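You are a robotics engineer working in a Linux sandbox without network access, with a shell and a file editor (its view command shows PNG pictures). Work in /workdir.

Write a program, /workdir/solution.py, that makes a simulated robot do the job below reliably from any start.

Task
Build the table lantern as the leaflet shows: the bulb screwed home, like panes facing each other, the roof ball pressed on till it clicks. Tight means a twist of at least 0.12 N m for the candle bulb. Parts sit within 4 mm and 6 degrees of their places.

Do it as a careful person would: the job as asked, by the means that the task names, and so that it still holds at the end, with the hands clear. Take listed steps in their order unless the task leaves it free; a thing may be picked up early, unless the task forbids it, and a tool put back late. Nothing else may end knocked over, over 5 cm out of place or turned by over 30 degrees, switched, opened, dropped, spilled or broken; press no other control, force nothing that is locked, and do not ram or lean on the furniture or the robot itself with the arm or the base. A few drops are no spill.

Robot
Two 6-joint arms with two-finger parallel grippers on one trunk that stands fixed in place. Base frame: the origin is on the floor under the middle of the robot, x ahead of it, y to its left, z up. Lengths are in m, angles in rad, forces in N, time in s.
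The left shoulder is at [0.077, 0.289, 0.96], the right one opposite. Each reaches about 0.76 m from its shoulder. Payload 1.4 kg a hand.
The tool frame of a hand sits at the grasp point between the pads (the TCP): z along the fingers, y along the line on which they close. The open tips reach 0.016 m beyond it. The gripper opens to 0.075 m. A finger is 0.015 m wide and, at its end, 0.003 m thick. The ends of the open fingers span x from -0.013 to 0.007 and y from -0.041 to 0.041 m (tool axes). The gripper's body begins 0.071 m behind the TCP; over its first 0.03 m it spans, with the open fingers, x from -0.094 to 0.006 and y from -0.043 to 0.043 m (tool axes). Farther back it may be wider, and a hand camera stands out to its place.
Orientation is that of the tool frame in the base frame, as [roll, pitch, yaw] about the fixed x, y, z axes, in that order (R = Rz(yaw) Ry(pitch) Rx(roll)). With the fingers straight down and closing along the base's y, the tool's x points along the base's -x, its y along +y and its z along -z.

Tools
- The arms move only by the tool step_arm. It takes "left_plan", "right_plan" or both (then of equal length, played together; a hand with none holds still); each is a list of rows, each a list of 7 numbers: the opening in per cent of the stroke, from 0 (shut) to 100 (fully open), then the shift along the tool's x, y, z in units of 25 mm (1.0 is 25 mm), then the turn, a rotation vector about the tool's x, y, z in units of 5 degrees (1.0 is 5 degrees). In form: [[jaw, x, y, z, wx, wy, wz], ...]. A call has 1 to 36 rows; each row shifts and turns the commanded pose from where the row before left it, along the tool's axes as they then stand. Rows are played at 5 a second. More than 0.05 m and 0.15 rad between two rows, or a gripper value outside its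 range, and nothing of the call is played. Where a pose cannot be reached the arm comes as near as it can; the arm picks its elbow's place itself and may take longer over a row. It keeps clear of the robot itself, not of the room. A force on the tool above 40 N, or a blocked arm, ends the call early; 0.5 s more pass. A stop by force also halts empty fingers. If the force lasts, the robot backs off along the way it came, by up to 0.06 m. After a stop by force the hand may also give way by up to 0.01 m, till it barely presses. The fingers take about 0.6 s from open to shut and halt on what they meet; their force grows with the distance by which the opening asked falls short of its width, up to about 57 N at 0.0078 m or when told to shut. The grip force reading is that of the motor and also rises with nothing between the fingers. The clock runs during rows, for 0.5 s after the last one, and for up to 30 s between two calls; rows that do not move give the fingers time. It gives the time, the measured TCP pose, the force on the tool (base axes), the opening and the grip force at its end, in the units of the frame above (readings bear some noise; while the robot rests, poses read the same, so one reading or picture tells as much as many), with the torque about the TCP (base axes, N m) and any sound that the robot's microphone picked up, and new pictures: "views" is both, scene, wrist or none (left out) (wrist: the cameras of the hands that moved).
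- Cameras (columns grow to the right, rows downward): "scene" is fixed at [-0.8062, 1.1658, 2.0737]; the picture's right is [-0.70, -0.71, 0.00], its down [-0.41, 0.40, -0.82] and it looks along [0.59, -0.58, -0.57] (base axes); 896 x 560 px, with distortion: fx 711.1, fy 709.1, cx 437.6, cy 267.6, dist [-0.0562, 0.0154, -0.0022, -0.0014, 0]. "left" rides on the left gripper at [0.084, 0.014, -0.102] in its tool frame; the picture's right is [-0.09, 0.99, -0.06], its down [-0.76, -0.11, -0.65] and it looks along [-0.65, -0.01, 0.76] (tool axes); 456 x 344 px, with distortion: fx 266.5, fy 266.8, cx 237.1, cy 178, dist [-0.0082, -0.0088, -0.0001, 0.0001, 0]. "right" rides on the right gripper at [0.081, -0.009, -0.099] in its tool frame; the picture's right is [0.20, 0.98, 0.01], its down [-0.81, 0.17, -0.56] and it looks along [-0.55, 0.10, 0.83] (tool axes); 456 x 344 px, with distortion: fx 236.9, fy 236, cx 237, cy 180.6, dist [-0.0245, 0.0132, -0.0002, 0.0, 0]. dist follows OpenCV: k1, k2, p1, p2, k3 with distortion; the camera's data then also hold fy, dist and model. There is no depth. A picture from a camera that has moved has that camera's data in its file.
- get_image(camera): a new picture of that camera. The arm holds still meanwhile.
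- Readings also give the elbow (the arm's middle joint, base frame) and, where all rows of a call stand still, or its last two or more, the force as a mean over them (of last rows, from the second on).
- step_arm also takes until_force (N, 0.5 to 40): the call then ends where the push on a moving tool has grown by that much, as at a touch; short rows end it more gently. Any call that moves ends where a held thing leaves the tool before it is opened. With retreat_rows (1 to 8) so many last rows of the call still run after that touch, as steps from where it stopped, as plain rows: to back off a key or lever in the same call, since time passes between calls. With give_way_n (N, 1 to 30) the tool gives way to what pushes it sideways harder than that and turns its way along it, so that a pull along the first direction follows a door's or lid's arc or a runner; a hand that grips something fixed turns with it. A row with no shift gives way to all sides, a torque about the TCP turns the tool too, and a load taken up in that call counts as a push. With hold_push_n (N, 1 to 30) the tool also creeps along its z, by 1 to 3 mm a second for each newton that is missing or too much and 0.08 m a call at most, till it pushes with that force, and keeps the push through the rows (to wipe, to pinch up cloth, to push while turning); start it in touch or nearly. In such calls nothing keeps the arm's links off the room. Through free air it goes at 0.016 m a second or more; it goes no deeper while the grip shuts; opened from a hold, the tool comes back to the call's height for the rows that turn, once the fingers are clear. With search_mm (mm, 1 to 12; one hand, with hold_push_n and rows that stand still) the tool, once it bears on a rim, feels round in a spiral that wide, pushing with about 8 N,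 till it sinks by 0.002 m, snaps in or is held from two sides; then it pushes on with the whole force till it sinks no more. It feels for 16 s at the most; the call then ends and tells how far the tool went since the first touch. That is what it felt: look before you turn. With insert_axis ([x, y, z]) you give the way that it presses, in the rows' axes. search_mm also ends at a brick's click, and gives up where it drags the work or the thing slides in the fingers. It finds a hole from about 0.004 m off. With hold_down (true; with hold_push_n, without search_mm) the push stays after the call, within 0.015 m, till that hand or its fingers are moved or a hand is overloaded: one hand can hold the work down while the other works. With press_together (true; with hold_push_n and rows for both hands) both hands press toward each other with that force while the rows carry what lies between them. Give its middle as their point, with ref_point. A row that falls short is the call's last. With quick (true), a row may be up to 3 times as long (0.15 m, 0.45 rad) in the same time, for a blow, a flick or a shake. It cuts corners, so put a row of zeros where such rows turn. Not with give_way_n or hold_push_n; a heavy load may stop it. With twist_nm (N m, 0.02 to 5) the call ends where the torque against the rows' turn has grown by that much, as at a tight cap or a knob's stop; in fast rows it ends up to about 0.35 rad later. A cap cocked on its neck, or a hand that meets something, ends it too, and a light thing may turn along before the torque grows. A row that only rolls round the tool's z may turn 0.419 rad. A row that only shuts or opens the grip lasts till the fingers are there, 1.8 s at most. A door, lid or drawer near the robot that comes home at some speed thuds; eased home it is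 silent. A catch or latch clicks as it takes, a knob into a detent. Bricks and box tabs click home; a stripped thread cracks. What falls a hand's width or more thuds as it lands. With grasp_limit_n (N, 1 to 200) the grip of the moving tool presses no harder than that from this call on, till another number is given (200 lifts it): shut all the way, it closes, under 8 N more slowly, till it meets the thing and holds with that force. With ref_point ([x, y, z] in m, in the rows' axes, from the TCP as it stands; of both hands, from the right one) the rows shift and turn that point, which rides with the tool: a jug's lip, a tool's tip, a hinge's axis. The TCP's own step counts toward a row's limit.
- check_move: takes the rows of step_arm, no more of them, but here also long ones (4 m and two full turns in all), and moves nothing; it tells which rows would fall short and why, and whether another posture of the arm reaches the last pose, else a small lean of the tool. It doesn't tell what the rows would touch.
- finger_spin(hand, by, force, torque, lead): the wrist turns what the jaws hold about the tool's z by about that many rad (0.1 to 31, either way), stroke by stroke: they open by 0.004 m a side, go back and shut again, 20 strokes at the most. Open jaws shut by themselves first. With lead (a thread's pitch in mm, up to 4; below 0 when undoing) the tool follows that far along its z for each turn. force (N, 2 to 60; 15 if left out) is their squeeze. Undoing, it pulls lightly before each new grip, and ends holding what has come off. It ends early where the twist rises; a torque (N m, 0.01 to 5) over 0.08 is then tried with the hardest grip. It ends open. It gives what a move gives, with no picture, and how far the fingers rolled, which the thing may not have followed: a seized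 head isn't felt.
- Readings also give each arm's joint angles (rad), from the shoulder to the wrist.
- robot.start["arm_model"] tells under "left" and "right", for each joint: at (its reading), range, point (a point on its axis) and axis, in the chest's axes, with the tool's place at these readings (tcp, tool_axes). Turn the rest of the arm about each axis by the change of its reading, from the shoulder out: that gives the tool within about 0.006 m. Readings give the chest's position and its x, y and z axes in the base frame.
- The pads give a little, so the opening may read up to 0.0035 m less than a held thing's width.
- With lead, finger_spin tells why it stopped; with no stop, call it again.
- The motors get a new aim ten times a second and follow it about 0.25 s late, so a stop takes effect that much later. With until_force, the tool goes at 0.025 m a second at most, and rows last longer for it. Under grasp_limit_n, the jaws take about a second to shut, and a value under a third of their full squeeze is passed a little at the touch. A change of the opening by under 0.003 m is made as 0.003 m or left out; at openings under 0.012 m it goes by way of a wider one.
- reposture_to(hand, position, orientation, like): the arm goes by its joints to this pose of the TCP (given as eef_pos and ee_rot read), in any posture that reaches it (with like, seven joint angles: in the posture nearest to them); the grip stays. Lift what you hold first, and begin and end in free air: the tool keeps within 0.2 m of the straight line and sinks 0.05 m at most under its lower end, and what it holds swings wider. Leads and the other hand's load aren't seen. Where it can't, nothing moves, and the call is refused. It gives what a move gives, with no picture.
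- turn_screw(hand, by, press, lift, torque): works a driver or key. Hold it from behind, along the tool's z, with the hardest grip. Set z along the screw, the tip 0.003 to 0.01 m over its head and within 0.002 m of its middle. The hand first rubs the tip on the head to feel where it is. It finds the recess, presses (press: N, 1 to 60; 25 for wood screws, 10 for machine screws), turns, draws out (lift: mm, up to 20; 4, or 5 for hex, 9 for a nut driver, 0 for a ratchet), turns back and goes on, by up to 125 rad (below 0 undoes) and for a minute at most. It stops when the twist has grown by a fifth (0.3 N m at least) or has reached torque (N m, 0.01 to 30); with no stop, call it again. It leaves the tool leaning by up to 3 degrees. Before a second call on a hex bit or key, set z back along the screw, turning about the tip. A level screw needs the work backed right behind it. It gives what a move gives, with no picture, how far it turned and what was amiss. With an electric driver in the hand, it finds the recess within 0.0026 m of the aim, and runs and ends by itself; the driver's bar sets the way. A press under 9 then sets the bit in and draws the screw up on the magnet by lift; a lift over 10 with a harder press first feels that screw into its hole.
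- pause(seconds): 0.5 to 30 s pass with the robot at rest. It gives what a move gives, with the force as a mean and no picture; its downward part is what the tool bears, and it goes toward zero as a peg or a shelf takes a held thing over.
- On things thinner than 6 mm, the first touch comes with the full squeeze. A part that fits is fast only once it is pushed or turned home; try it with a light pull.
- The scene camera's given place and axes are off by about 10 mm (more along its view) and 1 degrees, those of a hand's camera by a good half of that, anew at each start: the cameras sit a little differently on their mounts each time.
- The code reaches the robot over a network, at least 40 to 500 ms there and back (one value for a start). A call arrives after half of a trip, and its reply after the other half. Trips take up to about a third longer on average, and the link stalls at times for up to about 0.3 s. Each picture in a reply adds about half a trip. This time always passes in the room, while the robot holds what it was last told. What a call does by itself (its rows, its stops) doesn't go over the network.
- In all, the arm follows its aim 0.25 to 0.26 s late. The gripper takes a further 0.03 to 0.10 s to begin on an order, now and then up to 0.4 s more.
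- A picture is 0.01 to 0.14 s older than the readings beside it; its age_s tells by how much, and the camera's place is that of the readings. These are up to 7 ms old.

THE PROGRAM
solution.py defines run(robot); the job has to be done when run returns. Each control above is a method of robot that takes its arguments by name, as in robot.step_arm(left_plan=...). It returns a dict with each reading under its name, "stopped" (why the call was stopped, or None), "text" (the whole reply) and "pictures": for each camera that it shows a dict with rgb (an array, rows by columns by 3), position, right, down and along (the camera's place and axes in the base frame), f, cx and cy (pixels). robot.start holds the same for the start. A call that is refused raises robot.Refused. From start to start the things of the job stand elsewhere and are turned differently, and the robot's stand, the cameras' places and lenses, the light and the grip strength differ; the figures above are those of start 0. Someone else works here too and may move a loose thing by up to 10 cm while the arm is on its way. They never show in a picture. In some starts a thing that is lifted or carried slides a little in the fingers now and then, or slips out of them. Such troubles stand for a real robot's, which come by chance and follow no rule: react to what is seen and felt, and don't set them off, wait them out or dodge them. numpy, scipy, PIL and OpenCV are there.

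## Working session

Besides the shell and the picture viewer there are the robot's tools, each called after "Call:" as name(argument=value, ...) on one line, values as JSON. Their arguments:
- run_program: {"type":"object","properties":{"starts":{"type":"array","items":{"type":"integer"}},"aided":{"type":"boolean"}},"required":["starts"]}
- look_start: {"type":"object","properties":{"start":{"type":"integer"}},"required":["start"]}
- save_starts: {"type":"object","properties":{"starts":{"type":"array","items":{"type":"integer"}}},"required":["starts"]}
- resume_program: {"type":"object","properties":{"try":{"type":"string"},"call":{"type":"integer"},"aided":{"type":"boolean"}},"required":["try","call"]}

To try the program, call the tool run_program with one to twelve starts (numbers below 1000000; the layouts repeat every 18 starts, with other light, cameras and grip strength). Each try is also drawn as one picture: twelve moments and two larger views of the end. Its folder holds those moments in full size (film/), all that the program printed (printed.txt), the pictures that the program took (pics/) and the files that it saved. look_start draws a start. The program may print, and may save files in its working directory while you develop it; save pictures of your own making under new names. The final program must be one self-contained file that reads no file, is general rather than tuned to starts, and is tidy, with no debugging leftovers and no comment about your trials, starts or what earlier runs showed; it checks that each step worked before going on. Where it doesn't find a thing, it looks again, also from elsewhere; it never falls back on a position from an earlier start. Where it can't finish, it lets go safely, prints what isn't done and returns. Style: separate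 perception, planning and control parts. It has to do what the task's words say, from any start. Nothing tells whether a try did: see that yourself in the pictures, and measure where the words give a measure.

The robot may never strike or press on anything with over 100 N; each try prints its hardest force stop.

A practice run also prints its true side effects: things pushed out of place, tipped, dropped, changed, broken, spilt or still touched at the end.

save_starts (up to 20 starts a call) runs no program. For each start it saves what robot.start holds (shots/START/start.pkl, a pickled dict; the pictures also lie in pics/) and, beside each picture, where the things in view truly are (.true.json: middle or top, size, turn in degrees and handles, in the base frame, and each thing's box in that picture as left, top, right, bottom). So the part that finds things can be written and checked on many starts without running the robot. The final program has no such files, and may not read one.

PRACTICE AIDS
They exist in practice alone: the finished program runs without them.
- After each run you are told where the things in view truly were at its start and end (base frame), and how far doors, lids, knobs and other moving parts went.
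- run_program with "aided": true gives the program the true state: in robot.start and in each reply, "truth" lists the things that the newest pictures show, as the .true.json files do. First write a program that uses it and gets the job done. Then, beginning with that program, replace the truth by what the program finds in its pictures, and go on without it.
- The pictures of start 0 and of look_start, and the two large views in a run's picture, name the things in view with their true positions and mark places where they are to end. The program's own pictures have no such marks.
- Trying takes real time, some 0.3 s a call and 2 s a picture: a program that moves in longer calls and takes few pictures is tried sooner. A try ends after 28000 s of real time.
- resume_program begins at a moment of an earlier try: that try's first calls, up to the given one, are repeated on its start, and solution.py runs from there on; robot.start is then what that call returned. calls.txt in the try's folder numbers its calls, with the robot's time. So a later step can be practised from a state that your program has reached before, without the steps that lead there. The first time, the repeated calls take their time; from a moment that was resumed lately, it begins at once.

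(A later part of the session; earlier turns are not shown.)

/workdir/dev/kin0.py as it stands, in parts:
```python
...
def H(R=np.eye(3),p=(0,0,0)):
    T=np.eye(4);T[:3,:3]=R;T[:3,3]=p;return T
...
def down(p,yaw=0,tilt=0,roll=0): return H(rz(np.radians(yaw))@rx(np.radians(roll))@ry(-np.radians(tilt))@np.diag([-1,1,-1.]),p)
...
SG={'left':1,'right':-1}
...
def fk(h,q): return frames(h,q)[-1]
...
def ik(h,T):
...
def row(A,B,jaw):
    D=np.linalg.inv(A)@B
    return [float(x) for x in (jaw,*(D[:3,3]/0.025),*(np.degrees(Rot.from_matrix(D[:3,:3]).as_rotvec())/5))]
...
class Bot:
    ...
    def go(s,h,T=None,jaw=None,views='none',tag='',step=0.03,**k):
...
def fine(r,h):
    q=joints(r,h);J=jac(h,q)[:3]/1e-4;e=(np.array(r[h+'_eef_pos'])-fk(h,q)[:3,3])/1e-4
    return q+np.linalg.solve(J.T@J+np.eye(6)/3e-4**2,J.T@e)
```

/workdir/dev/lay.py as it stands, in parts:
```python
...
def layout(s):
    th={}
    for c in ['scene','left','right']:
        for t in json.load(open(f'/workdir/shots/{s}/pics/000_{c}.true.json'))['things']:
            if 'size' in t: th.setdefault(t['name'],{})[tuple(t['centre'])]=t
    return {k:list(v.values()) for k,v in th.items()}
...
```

```bash
cd /workdir && cat dev/kin0.py dev/lib.py dev/t1.py dev/lay.py dev/mont.py
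```

```text
import numpy as np, pickle, time
from scipy.spatial.transform import Rotation as Rot
np.set_printoptions(precision=4,suppress=True,linewidth=170)
def rx(a): c,s=np.cos(a),np.sin(a); return np.array([[1,0,0],[0,c,-s],[0,s,c]])
def ry(a): c,s=np.cos(a),np.sin(a); return np.array([[c,0,s],[0,1,0],[-s,0,c]])
def rz(a): c,s=np.cos(a),np.sin(a); return np.array([[c,-s,0],[s,c,0],[0,0,1]])
def H(R=np.eye(3),p=(0,0,0)):
    T=np.eye(4);T[:3,:3]=R;T[:3,3]=p;return T
def pose(r,h): return H(Rot.from_euler('xyz',r[h+'_ee_rot']).as_matrix(),r[h+'_eef_pos'])
def joints(r,h): return np.delete(np.array(r[h+'_joint angles']),2)
def down(p,yaw=0,tilt=0,roll=0): return H(rz(np.radians(yaw))@rx(np.radians(roll))@ry(-np.radians(tilt))@np.diag([-1,1,-1.]),p)
LO=np.array([-2.583,-1.536,0.035,-1.536,0.035,-2.059]);HI=np.array([3.019,2.059,3.054,1.536,3.107,2.059])
R0=np.array([[0,0,1],[0,1,0],[-1,0,0.]])
SG={'left':1,'right':-1}
def frames(h,q):
    s=SG[h];F=[]
    T=H(rz(-s*q[0]),(0.06,0.3*s,0.96));F.append(T)
    T=T@H(ry(q[1]),(0.02,0,0));F.append(T)
    T=T@H(ry(q[2]-np.pi/2),(0,0,0.264));F.append(T)
    T=T@H(ry(q[3]),(0.245,0,0.06));F.append(T)
    T=T@H(rz(s*(q[4]-np.pi/2)),(0.074,0,0));F.append(T)
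    T=T@H(rx(-s*q[5]));F.append(T)
    T=T@H(R0,(0.1663,0,-0.044));F.append(T)
    return F
def fk(h,q): return frames(h,q)[-1]
def jac(h,q):
    s=SG[h];F=frames(h,q);A=np.array([-s*F[0][:3,2],F[1][:3,1],F[2][:3,1],F[3][:3,1],s*F[4][:3,2],-s*F[5][:3,0]])
    return np.r_[np.cross(A,F[6][:3,3]-np.array([f[:3,3] for f in F[:6]])).T,A.T]
def ik(h,T):
    s=SG[h];R=T[:3,:3]@R0.T;W=T[:3,3]-R@[0.1663,0,-0.044]-[0.06,0.3*s,0.96]
    a=np.arctan2(W[1],W[0]);M=rz(-a)@R
    b=np.arcsin(M[1,0]);phi=np.arctan2(-M[2,0],M[0,0]);c=np.arctan2(-M[1,2],M[1,1])
    x=np.hypot(W[0],W[1])-0.02-0.074*np.cos(phi);z=W[2]+0.074*np.sin(phi)
    l1,l2=0.264,np.hypot(0.245,0.06);k=(x*x+z*z-l1*l1-l2*l2)/(2*l1*l2)
    if abs(k)>0.985: return None
    e=np.arccos(k);q1=np.arctan2(x,z)-np.arctan2(l2*np.sin(e),l1+l2*np.cos(e));q2=e+np.arctan2(0.06,0.245)
    return np.array([-s*a,q1,q2,phi-q1-(q2-np.pi/2),np.pi/2+s*b,-s*c])
def ok(h,T,m=0.05):
    q=ik(h,T);return q is not None and (q>LO+m).all() and (q<HI-m).all()
def row(A,B,jaw):
    D=np.linalg.inv(A)@B
    return [float(x) for x in (jaw,*(D[:3,3]/0.025),*(np.degrees(Rot.from_matrix(D[:3,:3]).as_rotvec())/5))]
def line(A,B,step=0.03,ang=0.12):
    d=B[:3,3]-A[:3,3]; w=Rot.from_matrix(A[:3,:3].T@B[:3,:3]).as_rotvec()
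    n=max(1,int(np.ceil(max(np.linalg.norm(d)/step,np.linalg.norm(w)/ang))))
    return [H(A[:3,:3]@Rot.from_rotvec(w*i/n).as_matrix(),A[:3,3]+d*i/n) for i in range(1,n+1)]
LOG=[]
class Bot:
    def __init__(s,robot):
        s.r=robot; s.last=robot.start; s.cmd={h:pose(s.last,h) for h in SG}; s.jaw={'left':100,'right':100}; LOG.append(('start',robot.start,dict(s.cmd)))
    def can(s,h,T): return all(ok(h,X,0.02) for X in line(s.cmd[h],T))
    def go(s,h,T=None,jaw=None,views='none',tag='',step=0.03,**k):
        if jaw is not None: s.jaw[h]=jaw
        if T is None: T=s.cmd[h]
        if not s.can(h,T): print(tag,'UNREACHABLE'); return
        t=time.time();P=[s.cmd[h]]+line(s.cmd[h],T,step)
        r=s.r.step_arm(**{h+'_plan':[row(a,b,s.jaw[h]) for a,b in zip(P,P[1:])]},views=views,**k); s.cmd[h]=T; s.last=r
        P=pose(r,h)
        say(tag,h,'t %.1f real %.1f'%(r['t'],time.time()-t),'err mm',np.round((P[:3,3]-T[:3,3])*1e3,1),'deg',np.round(np.degrees(Rot.from_matrix(P[:3,:3]@T[:3,:3].T).as_rotvec()),2),r[h+'_ft_force'],r[h+'_wrist_torque'],r[h+'_gripper_width'],r['stopped'],[l for l in r['text'].split('\n') if 'reach' in l or 'sound' in l])
        LOG.append((tag,r,dict(s.cmd))); return r
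    def save(s): pickle.dump(LOG,open('log.pkl','wb'))
def say(*a):
    with open('log.txt','a') as f: print(*a,file=f)
def fine(r,h):
    q=joints(r,h);J=jac(h,q)[:3]/1e-4;e=(np.array(r[h+'_eef_pos'])-fk(h,q)[:3,3])/1e-4
    return q+np.linalg.solve(J.T@J+np.eye(6)/3e-4**2,J.T@e)
import glob,sys,os,pickle,time
os.environ.setdefault('OPENBLAS_NUM_THREADS','1')
sys.path.insert(0,'/workdir/dev')
for f in sorted(glob.glob('/workdir/src/*.py')): exec(compile(open(f).read(),f,'exec'))
from mont import mont
np.set_printoptions(precision=2,suppress=True,linewidth=170)
def draw(w,pic,z=2,bodies=None,crop=None):
    im=cv2.resize((255*(pic.rgb/255)**0.7).astype(np.uint8),None,fx=z,fy=z,interpolation=cv2.INTER_CUBIC)
    m=w.marks(pic,bodies or w.bodies)
    if m:
        for p in w.predict(pic,m)[0]: cv2.circle(im,tuple(int(x) for x in np.round(((p+0.5)*z-0.5)*8)),5,(0,255,255),-1,cv2.LINE_AA,3)
    if crop is not None: im=cv2.getRectSubPix(im,(int(crop[2]*z),int(crop[3]*z)),(crop[0]*z,crop[1]*z))
    return im[::-1,::-1].copy()
def pics_of(w,replies):
    return [Picture(s,r['pictures'][s],{h:a.read(r) for h,a in w.arms.items()}) for r in replies for s in SIDES if s in r.get('pictures',{})]
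from lib import *
import vis0
L=pickle.load(open(f'runs/{sys.argv[1]}/log.pkl','rb'));w=World(L[0][1]);objs,sc=vis0.truth_objs(L)
k=w.arms['right'].kinematics;q=np.array([.3,.5,1.2,.7,1.2,.5]);print(abs(k.forward(q)-vis0.fk('right',q)).max(),abs(k.inverse(k.forward(q))-q).max())
P=pics_of(w,[e[1] for e in L])
for p in P[:4]:
    w.take_readings(p.readings);a=w.arms[p.side];c=a.camera.local.copy();print(p.side,[np.round(m,2) for m in w.try_fit(p,a.fingers).values()],(a.camera.local-c)[:3,3]*1e3)
X=objs[0][1].copy();X[2,3]=0;pl=w.add('plinth',w.table,X,spread(15,0,0,2));ims=[]
for i,p in enumerate(P[4::2]):
    t=time.time();w.take_readings(p.readings);a=w.arms[p.side];f=w.try_fit(p,a.fingers);m=w.try_fit(p,[pl])
    print(p.side,np.round(pooled(f.values()),2),np.round(pooled(m.values()),2),'sc %.4f/%.4f z %.4f'%(w.scale*1e3,sc*1e3,w.pose(pl)[2,3]),w.pose(pl)[:2,3]*1e3,a.errors[0]/DEG,'%.2f'%(time.time()-t))
    if i%9==1: ims.append(draw(w,p))
mont(ims,'dev/a.png',2,0.8)
from kin0 import *
import json
def layout(s):
    th={}
    for c in ['scene','left','right']:
        for t in json.load(open(f'/workdir/shots/{s}/pics/000_{c}.true.json'))['things']:
            if 'size' in t: th.setdefault(t['name'],{})[tuple(t['centre'])]=t
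    return {k:list(v.values()) for k,v in th.items()}
def rng_(h,p,z0,z1,yaw,m=0.1):
    t=[t for t in range(-60,95,5) if all(ok(h,down([*p,z],yaw,t),m) for z in (z0,z1))]
    return f'{h[0]}{(yaw+180)%360-180:.0f}:{t[0]}..{t[-1]}' if t else ''
if __name__=='__main__':
  for s in (0,3,5,8,9,12,17):
    L=layout(s);p=L['lantern plinth'][0];sc=p['size'][0]/148;z=p['foot_top_z'][0];c=np.array(p['centre'][:2])
    f=lambda c,a,b,y,n=4:' '.join(x for h in SG for k in range(n) if (x:=rng_(h,c,z+a*sc,z+b*sc,y+360/n*k)))
    print('==',s,c)
    for h in SG: print(' bulb',h,{t:sum(ok(h,down([*c,z+95*sc],y,t),.1) for y in range(-180,180,5))*5 for t in (0,15,30,45)})
    for i in (0,3): t=L['grooved post'][i];print(' pickpost',f(t['centre'][:2],120,160,t['yaw']))
    print(' post',f(c,130,170,p['yaw']))
    P=sorted(L['lantern pane'],key=lambda t:t['centre'][0])
    for t in (P[0],P[3]): print(' pickpane',f(t['centre'][:2],105,140,t['yaw'],2))
    print(' pane',f(c,135,260,p['yaw']))
    print(' ball',f(c,220,245,p['yaw']))
    t=L['top frame'][0];print(' pickframe',f(t['centre'][:2],15,60,t['yaw']))
    t=L['copper roof'][0];print(' pickroof',f(t['centre'][:2],50,90,t['yaw']))
import sys
from PIL import Image, ImageDraw
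def mont(files,out,cols=3,scale=1.0,rot=True,gain=1.0):
    ims=[]
    for f in files:
        im=Image.open(f).convert('RGB') if isinstance(f,str) else Image.fromarray(f)
        if rot and im.width<500: im=im.rotate(180)
        if gain!=1: im=im.point(lambda v:int(255*(v/255)**(1/gain)))
        im=im.resize((int(im.width*scale),int(im.height*scale)),Image.BICUBIC)
        if isinstance(f,str): ImageDraw.Draw(im).text((3,3),f.split('/')[-1],fill=(255,255,0))
        ims.append(im)
    w=max(i.width for i in ims);h=max(i.height for i in ims)
    M=Image.new('RGB',(w*cols,h*((len(ims)+cols-1)//cols)))
    for i,im in enumerate(ims): M.paste(im,(i%cols*w,i//cols*h))
    M.save(out)
if __name__=='__main__':
    mont(sys.argv[3:],'dev/a.png',int(sys.argv[1]),float(sys.argv[2]),gain=1.4)
```

View /workdir/start0/pics/000_scene.png

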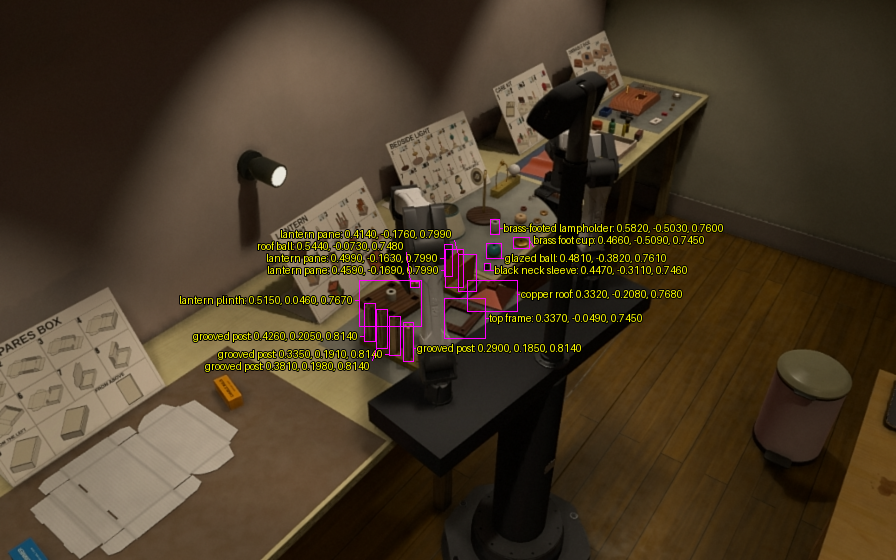

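View /workdir/dev/a.png

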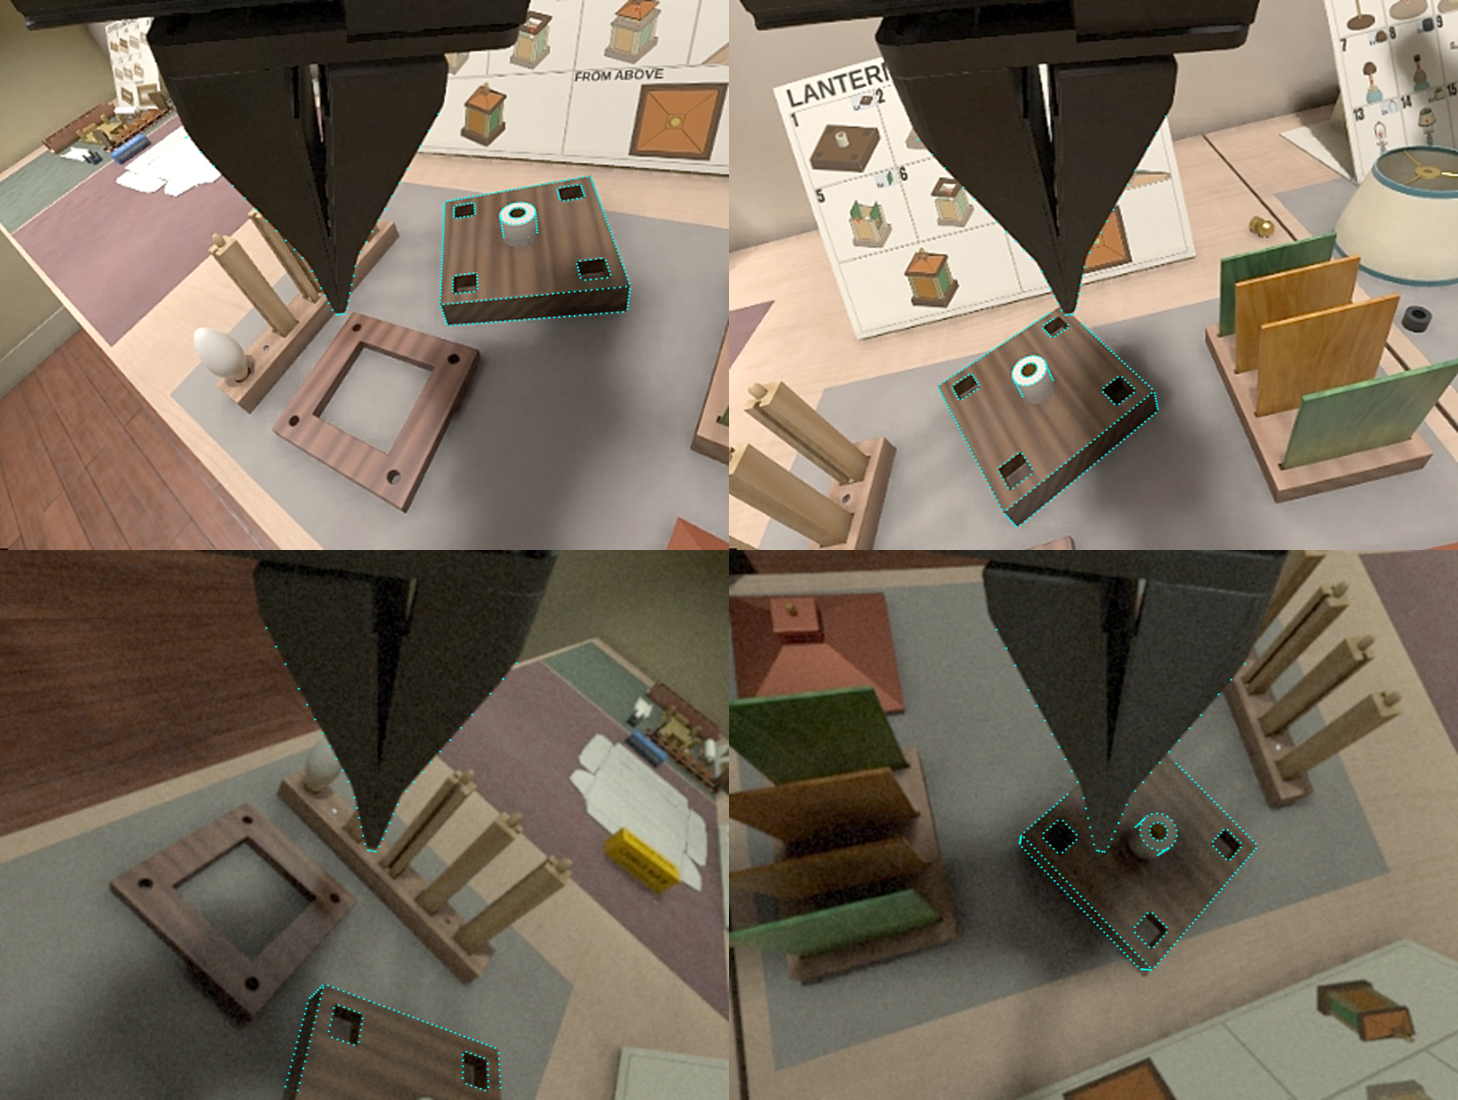

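```bash
cd /workdir && cat solution.py | tail -30; ls runs/004_start3 runs/004_start3/film | head -40; python -c "
import json
print(json.dumps(json.load(open('shots/0/pics/000_scene.true.json')))[:5000])"
```

```text
    def save(s): pickle.dump(LOG,open('log.pkl','wb'))
def say(*a):
    with open('log.txt','a') as f: print(*a,file=f)
def fine(r,h):
    q=joints(r,h);J=jac(h,q)[:3]/1e-4;e=(np.array(r[h+'_eef_pos'])-fk(h,q)[:3,3])/1e-4
    return q+np.linalg.solve(J.T@J+np.eye(6)/3e-4**2,J.T@e)
def run(robot):
    b=Bot(robot);rng=np.random.default_rng(1)
    b.go('left',down([0.50,0.2,0.96],-20,20)); b.go('right',down([0.42,-0.3,0.93],40,0),views='both',tag='park')
    Q={h:ik(h,b.cmd[h]) for h in SG};rec=[]
    def play(tag,D):
        plan={}
        for h in SG:
            P=[b.cmd[h]]+[fk(h,Q[h]+d) for d in D];plan[h+'_plan']=[row(x,y,100) for x,y in zip(P,P[1:])];b.cmd[h]=P[-1]
        r=robot.step_arm(**plan);rec.append((tag,D[-1],{h:(fine(r,h)-Q[h],r[h+'_ft_force'],r[h+'_wrist_torque']) for h in SG}))
    sg=np.array([1,-1,1,-1,1,1.])
    for v in [*range(0,30,2),*range(30,-30,-2),*range(-30,31,2)]: play('stair',[sg*v*1e-3])
    x=sg*0.03
    for k in range(24):
        y=rng.uniform(-0.04,0.04,6)*[1,.6,.6,1,1,1];play('ramp',[x+(y-x)*np.sin(t*np.pi/2) for t in np.arange(1,7)/6]);x=y
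    for k in range(12):
        y=rng.uniform(-0.03,0.03,6)*[1,.6,.6,1,1,1];A=np.array([6,-20,20,-12,12,12])*1e-3
        play('dither',[y+A*a for a in np.repeat([1,-.85,.7,-.55,.4,-.25,0],2)])
    pickle.dump(rec,open('rec.pkl','wb'))
    b.go('right',down([0.36,-0.15,0.95],60,10))
    b.go('left',down([0.36,0.12,0.95],0,10))
    b.go('right',down([0.36,-0.05,1.03],80,30),views='wrist',tag='mut')
    for yaw,jaw in ((0,0),(-30,100),(-60,100),(-90,100),(-90,0),(-130,100),(30,100),(70,100),(70,0)):
        b.go('left',down([0.36,0.12,0.94],yaw,0),jaw=jaw);b.go('right',views='wrist',tag='mut')
    b.save()
runs/004_start3:
calls.txt
film
film.png
log.pkl
pics
printed.txt
solution.py

runs/004_start3/film:
00_0s.png
01_11s.png
02_30s.png
03_41s.png
04_52s.png
05_65s.png
06_87s.png
07_100s.png
08_117s.png
09_132s.png
10_165s.png
11_178s.png
{"time_s": 0.0, "things": [{"name": "lantern plinth", "centre": [0.515, 0.046, 0.767], "size": [0.142, 0.142, 0.057], "yaw": -87.0, "tilt": 0, "foot_top_z": [0.738, 0.796], "box": [359, 280, 421, 326]}, {"name": "grooved post", "centre": [0.29, 0.185, 0.814], "size": [0.019, 0.019, 0.14], "yaw": -82.0, "tilt": 0, "foot_top_z": [0.744, 0.884], "box": [403, 322, 413, 361]}, {"name": "grooved post", "centre": [0.335, 0.191, 0.814], "size": [0.019, 0.019, 0.14], "yaw": 8.0, "tilt": 0, "foot_top_z": [0.744, 0.884], "box": [389, 316, 400, 355]}, {"name": "grooved post", "centre": [0.381, 0.198, 0.814], "size": [0.019, 0.019, 0.14], "yaw": -172.0, "tilt": 0, "foot_top_z": [0.744, 0.884], "box": [376, 309, 387, 348]}, {"name": "grooved post", "centre": [0.426, 0.205, 0.814], "size": [0.019, 0.019, 0.14], "yaw": -82.0, "tilt": 0, "foot_top_z": [0.744, 0.884], "box": [364, 303, 375, 341]}, {"name": "lantern pane", "centre": [0.414, -0.176, 0.799],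 "size": [0.088, 0.003, 0.111], "yaw": -82.0, "tilt": 3, "foot_top_z": [0.743, 0.854], "box": [458, 254, 476, 291]}, {"name": "lantern pane", "centre": [0.459, -0.169, 0.799], "size": [0.088, 0.003, 0.111], "yaw": -82.0, "tilt": 3, "foot_top_z": [0.743, 0.854], "box": [445, 249, 463, 287]}, {"name": "lantern pane", "centre": [0.499, -0.163, 0.799], "size": [0.088, 0.003, 0.111], "yaw": -82.0, "tilt": 3, "foot_top_z": [0.743, 0.854], "box": [444, 244, 452, 276]}, {"name": "lantern pane", "centre": [0.533, -0.158, 0.799], "size": [0.088, 0.003, 0.111], "yaw": -82.0, "tilt": 3, "foot_top_z": [0.743, 0.854]}, {"name": "top frame", "centre": [0.337, -0.049, 0.745], "size": [0.13, 0.13, 0.012], "yaw": -75.0, "tilt": 0, "foot_top_z": [0.738, 0.751], "box": [444, 298, 485, 338]}, {"name": "copper roof", "centre": [0.332, -0.208, 0.768], "size": [0.117, 0.117, 0.059], "yaw": -73.0, "tilt": 0, "foot_top_z": [0.738, 0.798], "box": [467, 280, 517, 311]}, {"name": "roof ball", "centre": [0.544, -0.073, 0.748], "size": [0.02, 0.02, 0.027], "yaw": -45.0, "tilt": 86, "foot_top_z": [0.736, 0.76], "box": [410, 281, 419, 287]}, {"name": "brass foot cup", "centre": [0.466, -0.509, 0.745], "size": [0.053, 0.051, 0.013], "yaw": -66.0, "tilt": 0, "foot_top_z": [0.738, 0.751], "box": [513, 237, 529, 248]}, {"name": "glazed ball", "centre": [0.481, -0.382, 0.761], "size": [0.05, 0.048, 0.045], "yaw": -35.0, "tilt": 0, "foot_top_z": [0.738, 0.783], "box": [486, 243, 501, 258]}, {"name": "black neck sleeve", "centre": [0.447, -0.311, 0.746], "size": [0.02, 0.019, 0.014], "yaw": -115.0, "tilt": 0, "foot_top_z": [0.738, 0.753], "box": [484, 263, 490, 270]}, {"name": "brass-footed lampholder", "centre": [0.582, -0.503, 0.76], "size": [0.032, 0.032, 0.043], "yaw": 94.0, "tilt": 0, "foot_top_z": [0.738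, 0.781], "box": [490, 219, 499, 234]}]}
```

```bash
cd /workdir && cat > dev/clut.py <<'E'
from lay import *
rows={}
for s in range(18):
    L=layout(s);P=np.array([t['centre'][:2] for t in L['grooved post']])
    if len(P)<4: continue
    c=P.mean(0);d=np.linalg.svd(P-c)[2][0];d*=np.sign(d[0]);R=np.array([d,[-d[1],d[0]]])
    for k,v in L.items():
        for t in v: rows.setdefault(k,[]).append((*(R@(np.array(t['centre'][:2])-c)),*t['size'],t['foot_top_z'][1]-L['lantern plinth'][0]['foot_top_z'][0]))
for k,v in rows.items():
    v=np.array(v);print('%-28s n%3d x %.2f..%.2f y %.2f..%.2f size %s top %.3f'%(k,len(v),v[:,0].min(),v[:,0].max(),v[:,1].min(),v[:,1].max(),v[:,2:5].mean(0).round(3),v[:,5].max()))
E
python dev/clut.py; python dev/mont.py 3 0.55 shots/{1,5,8,9,12,17}/pics/000_scene.png
```

```text
lantern plinth               n 18 x 0.07..0.15 y -0.19..-0.11 size [0.149 0.149 0.06 ] top 0.065
grooved post                 n 72 x -0.08..0.08 y -0.00..0.00 size [0.02  0.02  0.147] top 0.163
lantern pane                 n 72 x -0.01..0.13 y -0.38..-0.37 size [0.093 0.003 0.117] top 0.131
top frame                    n 18 x -0.12..-0.06 y -0.24..-0.11 size [0.137 0.137 0.013] top 0.014
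copper roof                  n 18 x -0.14..-0.08 y -0.39..-0.31 size [0.123 0.123 0.062] top 0.067
roof ball                    n 18 x -0.14..0.28 y -0.46..0.12 size [0.021 0.021 0.028] top 0.026
brass foot cup               n  8 x 0.00..0.06 y -0.76..-0.67 size [0.056 0.054 0.012] top 0.013
glazed ball                  n 15 x -0.01..0.09 y -0.65..-0.58 size [0.053 0.05  0.044] top 0.048
black neck sleeve            n 17 x 0.00..0.11 y -0.58..-0.49 size [0.02  0.019 0.014] top 0.015
brass-footed lampholder      n  3 x 0.11..0.12 y -0.72..-0.67 size [0.031 0.031 0.042] top 0.043
candle bulb                  n 17 x -0.15..-0.13 y -0.00..0.00 size [0.035 0.035 0.089] top 0.103
leaflet                      n  1 x 0.38..0.38 y -0.20..-0.20 size [0.42  0.193 0.265] top 0.266
bulb packet                  n  3 x 0.15..0.19 y 0.34..0.39 size [0.097 0.036 0.036] top 0.036
linen shade                  n  3 x 0.21..0.26 y -0.63..-0.57 size [0.145 0.142 0.092] top 0.093
```

View /workdir/dev/a.png

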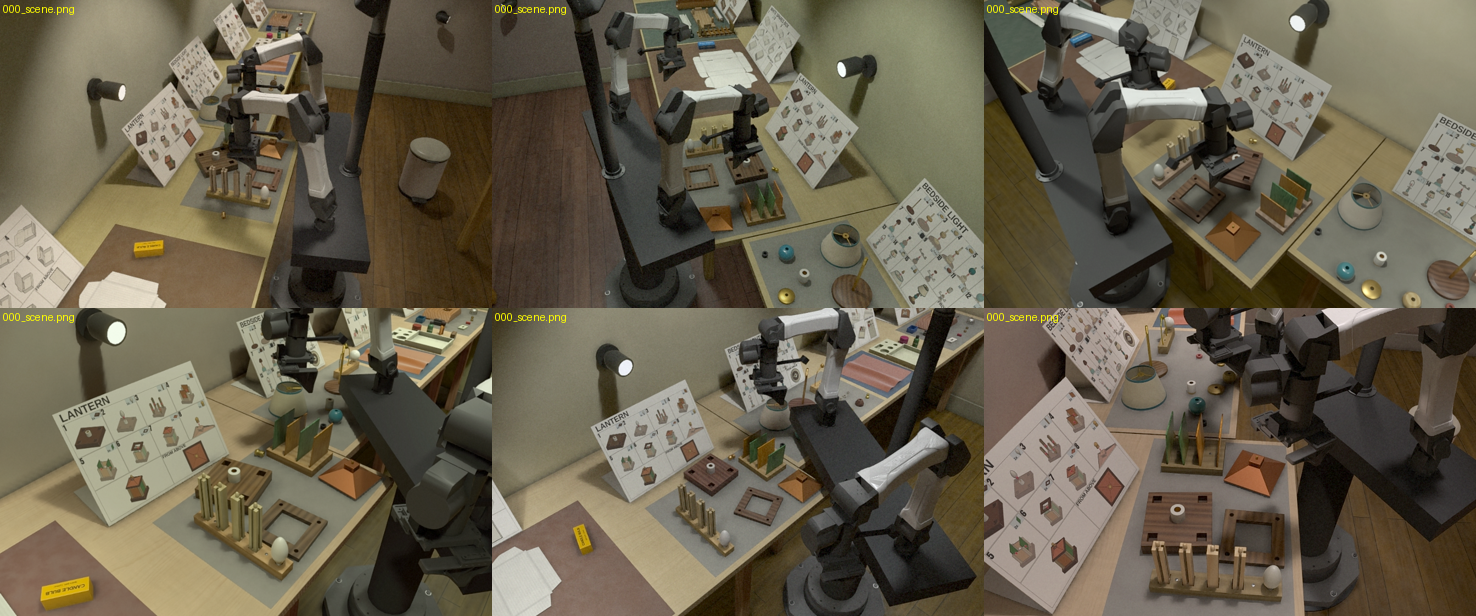

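```bash
cd /workdir && python -c "
import pickle,numpy as np
np.set_printoptions(precision=1,suppress=True,linewidth=200,sign=' ',floatmode='fixed')
rec=pickle.load(open('runs/005_start15/rec.pkl','rb'));sg=np.array([1,-1,1,-1,1,1.])
for t,d,r in rec[10:62]: print('%5.0f'%(d[0]*1e3),*['%6.1f'%x for x in r['left'][0]*sg*1e3],'|',*['%6.1f'%x for x in r['right'][0]*sg*1e3])
L=pickle.load(open('runs/005_start15/log.pkl','rb'));print(L[2][1].keys());print(L[2][1]['text'])
"
```

```text
   20   17.6   11.5   18.8   16.7   19.3   19.3 |   17.6   11.3   15.3   14.3   14.1   12.4
   22   17.4   11.4   18.9   16.7   18.4   19.3 |   17.8   10.8   14.0   14.0   13.9   13.5
   24   19.6   11.2   18.9   16.8   19.7   21.3 |   17.5   13.7   21.0   24.0   14.1   20.5
   26   20.4   13.6   23.9   26.6   23.4   21.3 |   21.3   14.3   22.1   24.5   14.2   22.4
   28   21.8   13.3   21.8   24.9   23.6   21.3 |   27.6   17.9   27.6   28.3   22.1   27.4
   30   24.2   13.3   21.8   24.8   25.5   23.3 |   27.6   17.9   27.6   28.3   22.1   27.4
   28   24.0   13.4   22.2   26.3   25.6   21.3 |   27.6   18.1   27.7   29.0   22.1   27.5
   26   23.9   15.1   25.2   26.6   25.6   21.3 |   27.4   18.0   27.8   29.0   22.1   27.5
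   24   22.4   13.8   24.9   26.5   23.4   21.3 |   26.7   17.9   27.6   28.3   22.0   27.5
   22   22.1   13.9   24.8   26.5   23.5   21.3 |   22.7   17.4   26.8   21.4   21.0   26.5
   20   20.5   13.3   19.9   16.7   23.4   21.3 |   24.3   17.5   27.0   21.2   22.2   26.4
   18   20.1   13.4   19.9   16.7   23.5   21.3 |   24.3   17.5   27.0   21.2   22.2   26.4
   16   18.6   13.4   19.9   16.7   23.4   21.3 |   20.8   17.4   23.0   16.3   17.4   24.4
   14   18.4   13.4   19.9   16.6   23.4   19.3 |   18.9   17.6   23.2   15.9   17.3   22.4
   12   14.7   13.5   12.0    9.5   16.7   19.3 |   16.8   17.4   22.9   16.4   17.4   20.4
   10   13.0   13.7   11.7    9.6   16.6   17.3 |   16.8   17.4   22.9   16.4   17.4   20.4
    8   11.4   13.4   12.0    9.6   16.4   17.3 |   10.3   15.7   16.0    9.1   10.2    8.4
    6    8.1    9.4    4.7    0.8    9.5   10.3 |   10.3   15.7   16.0    9.1   10.2    8.4
    4    7.9    9.9    4.3    3.0    9.6   10.3 |   10.3   15.7   16.0    9.1   10.2    8.4
    2    7.4    9.7    4.4    3.0    9.8   10.2 |    5.2   12.0   12.2    7.6    5.2    5.4
    0    2.6    8.3    5.8    5.8    0.7    2.3 |    5.2   12.0   12.2    7.6    5.2    5.4
   -2    2.6    9.7    7.4    6.0    2.7    0.2 |    1.6   12.0   12.8    9.0    5.0    3.5
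   -4    2.6    9.6    7.5    6.0    2.7    0.2 |   -1.8    3.3    1.5   -3.2   -3.8    1.3
   -6   -4.0    0.8   -4.1   -8.0   -4.4   -1.7 |   -1.9    3.5    1.9   -1.7   -3.8    1.4
   -8   -4.0    1.0   -4.2   -8.0   -4.4   -1.7 |   -4.0    3.5    1.9   -1.7   -3.7   -0.6
  -10   -4.6    1.0   -3.8   -6.4   -4.2   -3.8 |   -6.6    1.5    0.2   -5.0   -3.9   -1.5
  -12   -6.5    1.0   -3.8   -6.4   -4.3   -4.8 |   -7.3   -1.5   -0.7   -4.8   -8.5  -10.6
  -14   -8.1    1.0   -3.8   -6.4   -4.4   -4.7 |  -10.3   -2.1   -0.2   -4.9   -9.0  -10.5
  -16   -9.3   -9.7  -11.2  -16.2   -9.7  -11.6 |  -10.5   -4.9   -5.7  -10.6   -8.9  -10.6
  -18   -9.8  -10.9  -15.0  -18.3   -9.5  -13.7 |  -16.0   -5.5   -7.0  -10.9  -15.7  -14.6
  -20  -11.4  -11.0  -14.7  -18.5   -9.3  -13.7 |  -17.8   -4.8   -5.8  -10.5  -15.7  -15.6
  -22  -15.0  -15.1  -18.0  -20.1  -13.4  -13.7 |  -19.6   -5.1   -6.9  -11.2  -15.9  -19.5
  -24  -17.7  -14.9  -18.1  -20.1  -13.5  -17.7 |  -22.5  -17.4  -20.6  -20.3  -20.9  -19.6
  -26  -20.5  -14.7  -18.3  -20.1  -15.2  -18.8 |  -24.9  -17.7  -20.6  -20.0  -20.7  -21.7
  -28  -20.4  -14.7  -18.3  -20.1  -15.3  -18.8 |  -24.7  -17.7  -20.6  -20.0  -20.8  -21.7
  -30  -23.2  -14.6  -18.2  -20.2  -15.7  -20.6 |  -29.8  -23.1  -26.3  -31.7  -27.8  -24.6
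  -28  -22.1  -16.4  -20.3  -22.3  -15.4  -20.7 |  -28.4  -21.3  -24.3  -25.7  -27.5  -27.7
  -26  -22.1  -16.3  -20.3  -22.3  -15.4  -20.7 |  -27.8  -21.2  -24.4  -25.6  -25.8  -27.6
  -24  -21.6  -16.6  -20.0  -22.4  -15.6  -20.7 |  -26.9  -21.5  -24.2  -25.6  -27.7  -27.6
  -22  -21.6  -16.6  -20.0  -22.4  -15.6  -20.7 |  -26.9  -21.5  -24.2  -25.6  -27.7  -27.6
  -20  -20.5  -16.7  -21.7  -23.7  -15.3  -20.7 |  -22.9  -21.0  -19.3  -17.9  -20.7  -24.6
  -18  -17.8  -16.2  -22.2  -20.4  -13.5  -18.7 |  -22.9  -21.4  -20.1  -18.8  -20.7  -24.6
  -16  -16.9  -16.2  -22.2  -20.5  -13.5  -17.7 |  -22.4  -21.3  -20.2  -18.8  -21.0  -24.5
  -14  -16.9  -16.2  -22.2  -20.5  -13.5  -17.7 |  -21.2  -19.7  -13.8  -11.9  -20.6  -24.6
  -12  -16.9  -16.3  -18.5  -16.1  -13.5  -17.7 |  -18.0  -20.9  -13.9  -12.4  -20.7  -22.5
  -10  -14.6  -16.2  -18.5  -16.1  -13.6  -15.7 |  -14.4  -21.0  -14.2  -12.0  -15.5  -14.6
   -8  -11.7  -16.2  -18.5  -16.2  -13.2  -11.8 |  -13.3  -19.7  -13.6  -12.0  -15.6  -12.6
   -6   -8.3  -14.7   -3.9   -1.5   -8.3  -11.7 |  -10.8  -10.6   -5.0   -6.8  -13.8  -12.6
   -4   -6.3  -14.4   -4.3   -2.2   -8.3  -11.7 |  -10.7  -11.7   -5.4   -7.0  -13.8  -12.6
   -2   -5.0  -14.7   -4.2   -2.2   -8.0  -10.8 |   -2.0  -10.8   -5.0   -3.6   -4.7   -7.6
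    0   -1.0  -14.3   -4.1   -2.5    0.6   -3.7 |   -1.9  -10.9   -4.9   -3.6   -4.8   -7.6
    2   -1.2  -14.4   -4.1   -2.5    0.6   -1.7 |    0.2  -10.2   -3.4   -3.6   -4.8   -3.6
dict_keys(['stopped', 'text', 't', 'left_eef_pos', 'left_ee_rot', 'left_ft_force', 'left_wrist_torque', 'left_gripper_width', 'left_grip_force', 'left_joint angles', 'left_elbow', 'right_eef_pos', 'right_ee_rot', 'right_ft_force', 'right_wrist_torque', 'right_gripper_width', 'right_grip_force', 'right_joint angles', 'right_elbow', "right joints allow a turn about the tool's z of", 'chest position', 'chest axes', 'truth', 'pictures'])
t: 5.0
left_eef_pos: [0.4984, 0.2037, 0.9631]
left_ee_rot: [-3.141, 0.351, 2.793]
left_ft_force: [-6.6, 2.8, -2.2]
left_wrist_torque: [0.0, -0.03, -0.05]
left_gripper_width: 0.0751
left_grip_force: 0.0
left_joint angles: [0.211, 0.543, 0.0, 1.197, 1.052, 1.524, -0.129]
left_elbow: [0.213, 0.267, 1.1859]
right_eef_pos: [0.4158, -0.2991, 0.9313]
right_ee_rot: [3.136, -0.005, -2.449]
right_ft_force: [-6.7, -0.9, -1.8]
right_wrist_torque: [0.0, -0.03, -0.06]
right_gripper_width: 0.0751
right_grip_force: 0.0
right_joint angles: [0.073, 0.478, 0.0, 1.426, 1.244, 1.569, -0.62]
right_elbow: [0.201, -0.2899, 1.194]
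right joints allow a turn about the tool's z of: [2.793, -1.396]
chest position: [-0.0, -0.0001, 0.9601]
chest axes: [[1.0, 0.0, 0.0], [0.0, 1.0, 0.0], [0.0, 0.0, 1.0]]
```

```bash
cd /workdir && cp dev/kin0.py solution.py && cat >> solution.py <<'E'
def run(robot):
    b=Bot(robot);rng=np.random.default_rng(1)
    b.go('left',down([0.38,0.12,0.95],-30,10)); b.go('right',down([0.42,-0.2,0.94],60,15))
    T0=dict(b.cmd);rec=[]
    def at(h,d): return H(Rot.from_rotvec(np.array(d[3:])*1e-3).as_matrix()@T0[h][:3,:3],T0[h][:3,3]+np.array(d[:3])*1e-3)
    def play(tag,D,**k):
        plan={}
        for h in SG:
            P=[b.cmd[h]]+[at(h,d) for d in D];plan[h+'_plan']=[row(x,y,100) for x,y in zip(P,P[1:])];b.cmd[h]=P[-1]
        r=robot.step_arm(**plan,**k);o={}
        for h in SG:
            q=fine(r,h);X=fk(h,q);o[h]=np.r_[X[:3,3]-T0[h][:3,3],Rot.from_matrix(X[:3,:3]@T0[h][:3,:3].T).as_rotvec(),q-ik(h,b.cmd[h])]*1e3
        rec.append((tag,np.array(D[-1],float),o))
    Z=np.zeros(6);E=np.eye(6)
    for k in range(4): play('zero',[Z])
    for k in range(14): play('pitch',[E[4]*2*(k+1)])
    play('back',[Z])
    for k in range(20): play('y',[E[1]*0.4*(k+1)])
    for k in range(12):
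        d=np.r_[rng.uniform(-1.5,1.5,2),0,0,0,0];x=np.array([-10,10,10,0,0,0]);play('exc',[d+x,d+x,d+x*.6,d+x*.3,d+x*.1,d])
    for k in range(12):
        d=np.r_[rng.uniform(-1.5,1.5,2),0,0,0,0];x=np.array([-10,10,10,30,30,30]);play('excrot',[d+x,d+x,d+x*.6,d+x*.3,d+x*.1,d])
    for k in range(12):
        d=np.r_[rng.uniform(-1.5,1.5,2),0,0,0,0];x=np.array([-10,10,10,0,0,0]);play('fast',[d+x,d+x,d])
    for k in range(12):
        d=np.r_[rng.uniform(-1.5,1.5,2),0,0,0,0];x=np.array([0,0,14,0,0,0]);play('vert',[d+x,d+x,d+x*.6,d+x*.3,d+x*.1,d])
    pickle.dump(rec,open('rec.pkl','wb'))
E
```

```text
(no output)
```

Call:
run_program(starts=[0], aided=true)

```text
start 0: the program ran to its end; ended at 134 s after 89 calls; force stops 0; side effects: none; picture: runs/006_start0/film.png
truly, at the start (base frame, m): lantern plinth middle [0.515, 0.046, 0.767], turned -87.0 degrees; grooved post middle [0.29, 0.185, 0.814], turned -82.0 degrees; grooved post middle [0.335, 0.191, 0.814], turned 8.0 degrees; grooved post middle [0.381, 0.198, 0.814], turned -172.0 degrees; grooved post middle [0.426, 0.205, 0.814], turned -82.0 degrees; lantern pane middle [0.414, -0.176, 0.799], turned -82.0 degrees; lantern pane middle [0.459, -0.169, 0.799], turned -82.0 degrees; lantern pane middle [0.499, -0.163, 0.799], turned -82.0 degrees; lantern pane middle [0.533, -0.158, 0.799], turned -82.0 degrees; top frame middle [0.337, -0.049, 0.745], turned -75.0 degrees; copper roof middle [0.332, -0.208, 0.768], turned -73.0 degrees; roof ball middle [0.544, -0.073, 0.748], turned -45.0 degrees; brass foot cup middle [0.466, -0.509, 0.745], turned -66.0 degrees; glazed ball middle [0.481, -0.382, 0.761], turned -35.0 degrees; black neck sleeve middle [0.447, -0.311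, 0.746], turned -115.0 degrees; brass-footed lampholder middle [0.582, -0.503, 0.76], turned 94.0 degrees
truly, at the end (base frame, m): lantern plinth middle [0.515, 0.046, 0.767], turned -87.0 degrees; grooved post middle [0.29, 0.185, 0.814], turned -82.0 degrees; grooved post middle [0.335, 0.191, 0.814], turned 8.0 degrees; grooved post middle [0.381, 0.198, 0.814], turned -172.0 degrees; grooved post middle [0.426, 0.205, 0.814], turned -82.0 degrees; lantern pane middle [0.414, -0.176, 0.799], turned -82.0 degrees; lantern pane middle [0.459, -0.169, 0.799], turned -82.0 degrees; lantern pane middle [0.499, -0.163, 0.799], turned -82.0 degrees; lantern pane middle [0.533, -0.158, 0.799], turned -82.0 degrees; top frame middle [0.337, -0.049, 0.745], turned -75.0 degrees; copper roof middle [0.332, -0.208, 0.768], turned -73.0 degrees; candle bulb middle [0.23, 0.176, 0.788], turned 98.0 degrees; roof ball middle [0.544, -0.073, 0.748], turned -45.0 degrees; black neck sleeve middle [0.447, -0.311, 0.746], turned -115.0 degrees; glazed ball middle [0.481, -0.382, 0.761], turned -35.0 degrees; brass foot cup middle [0.466, -0.509, 0.745], turned -66.0 degrees
```

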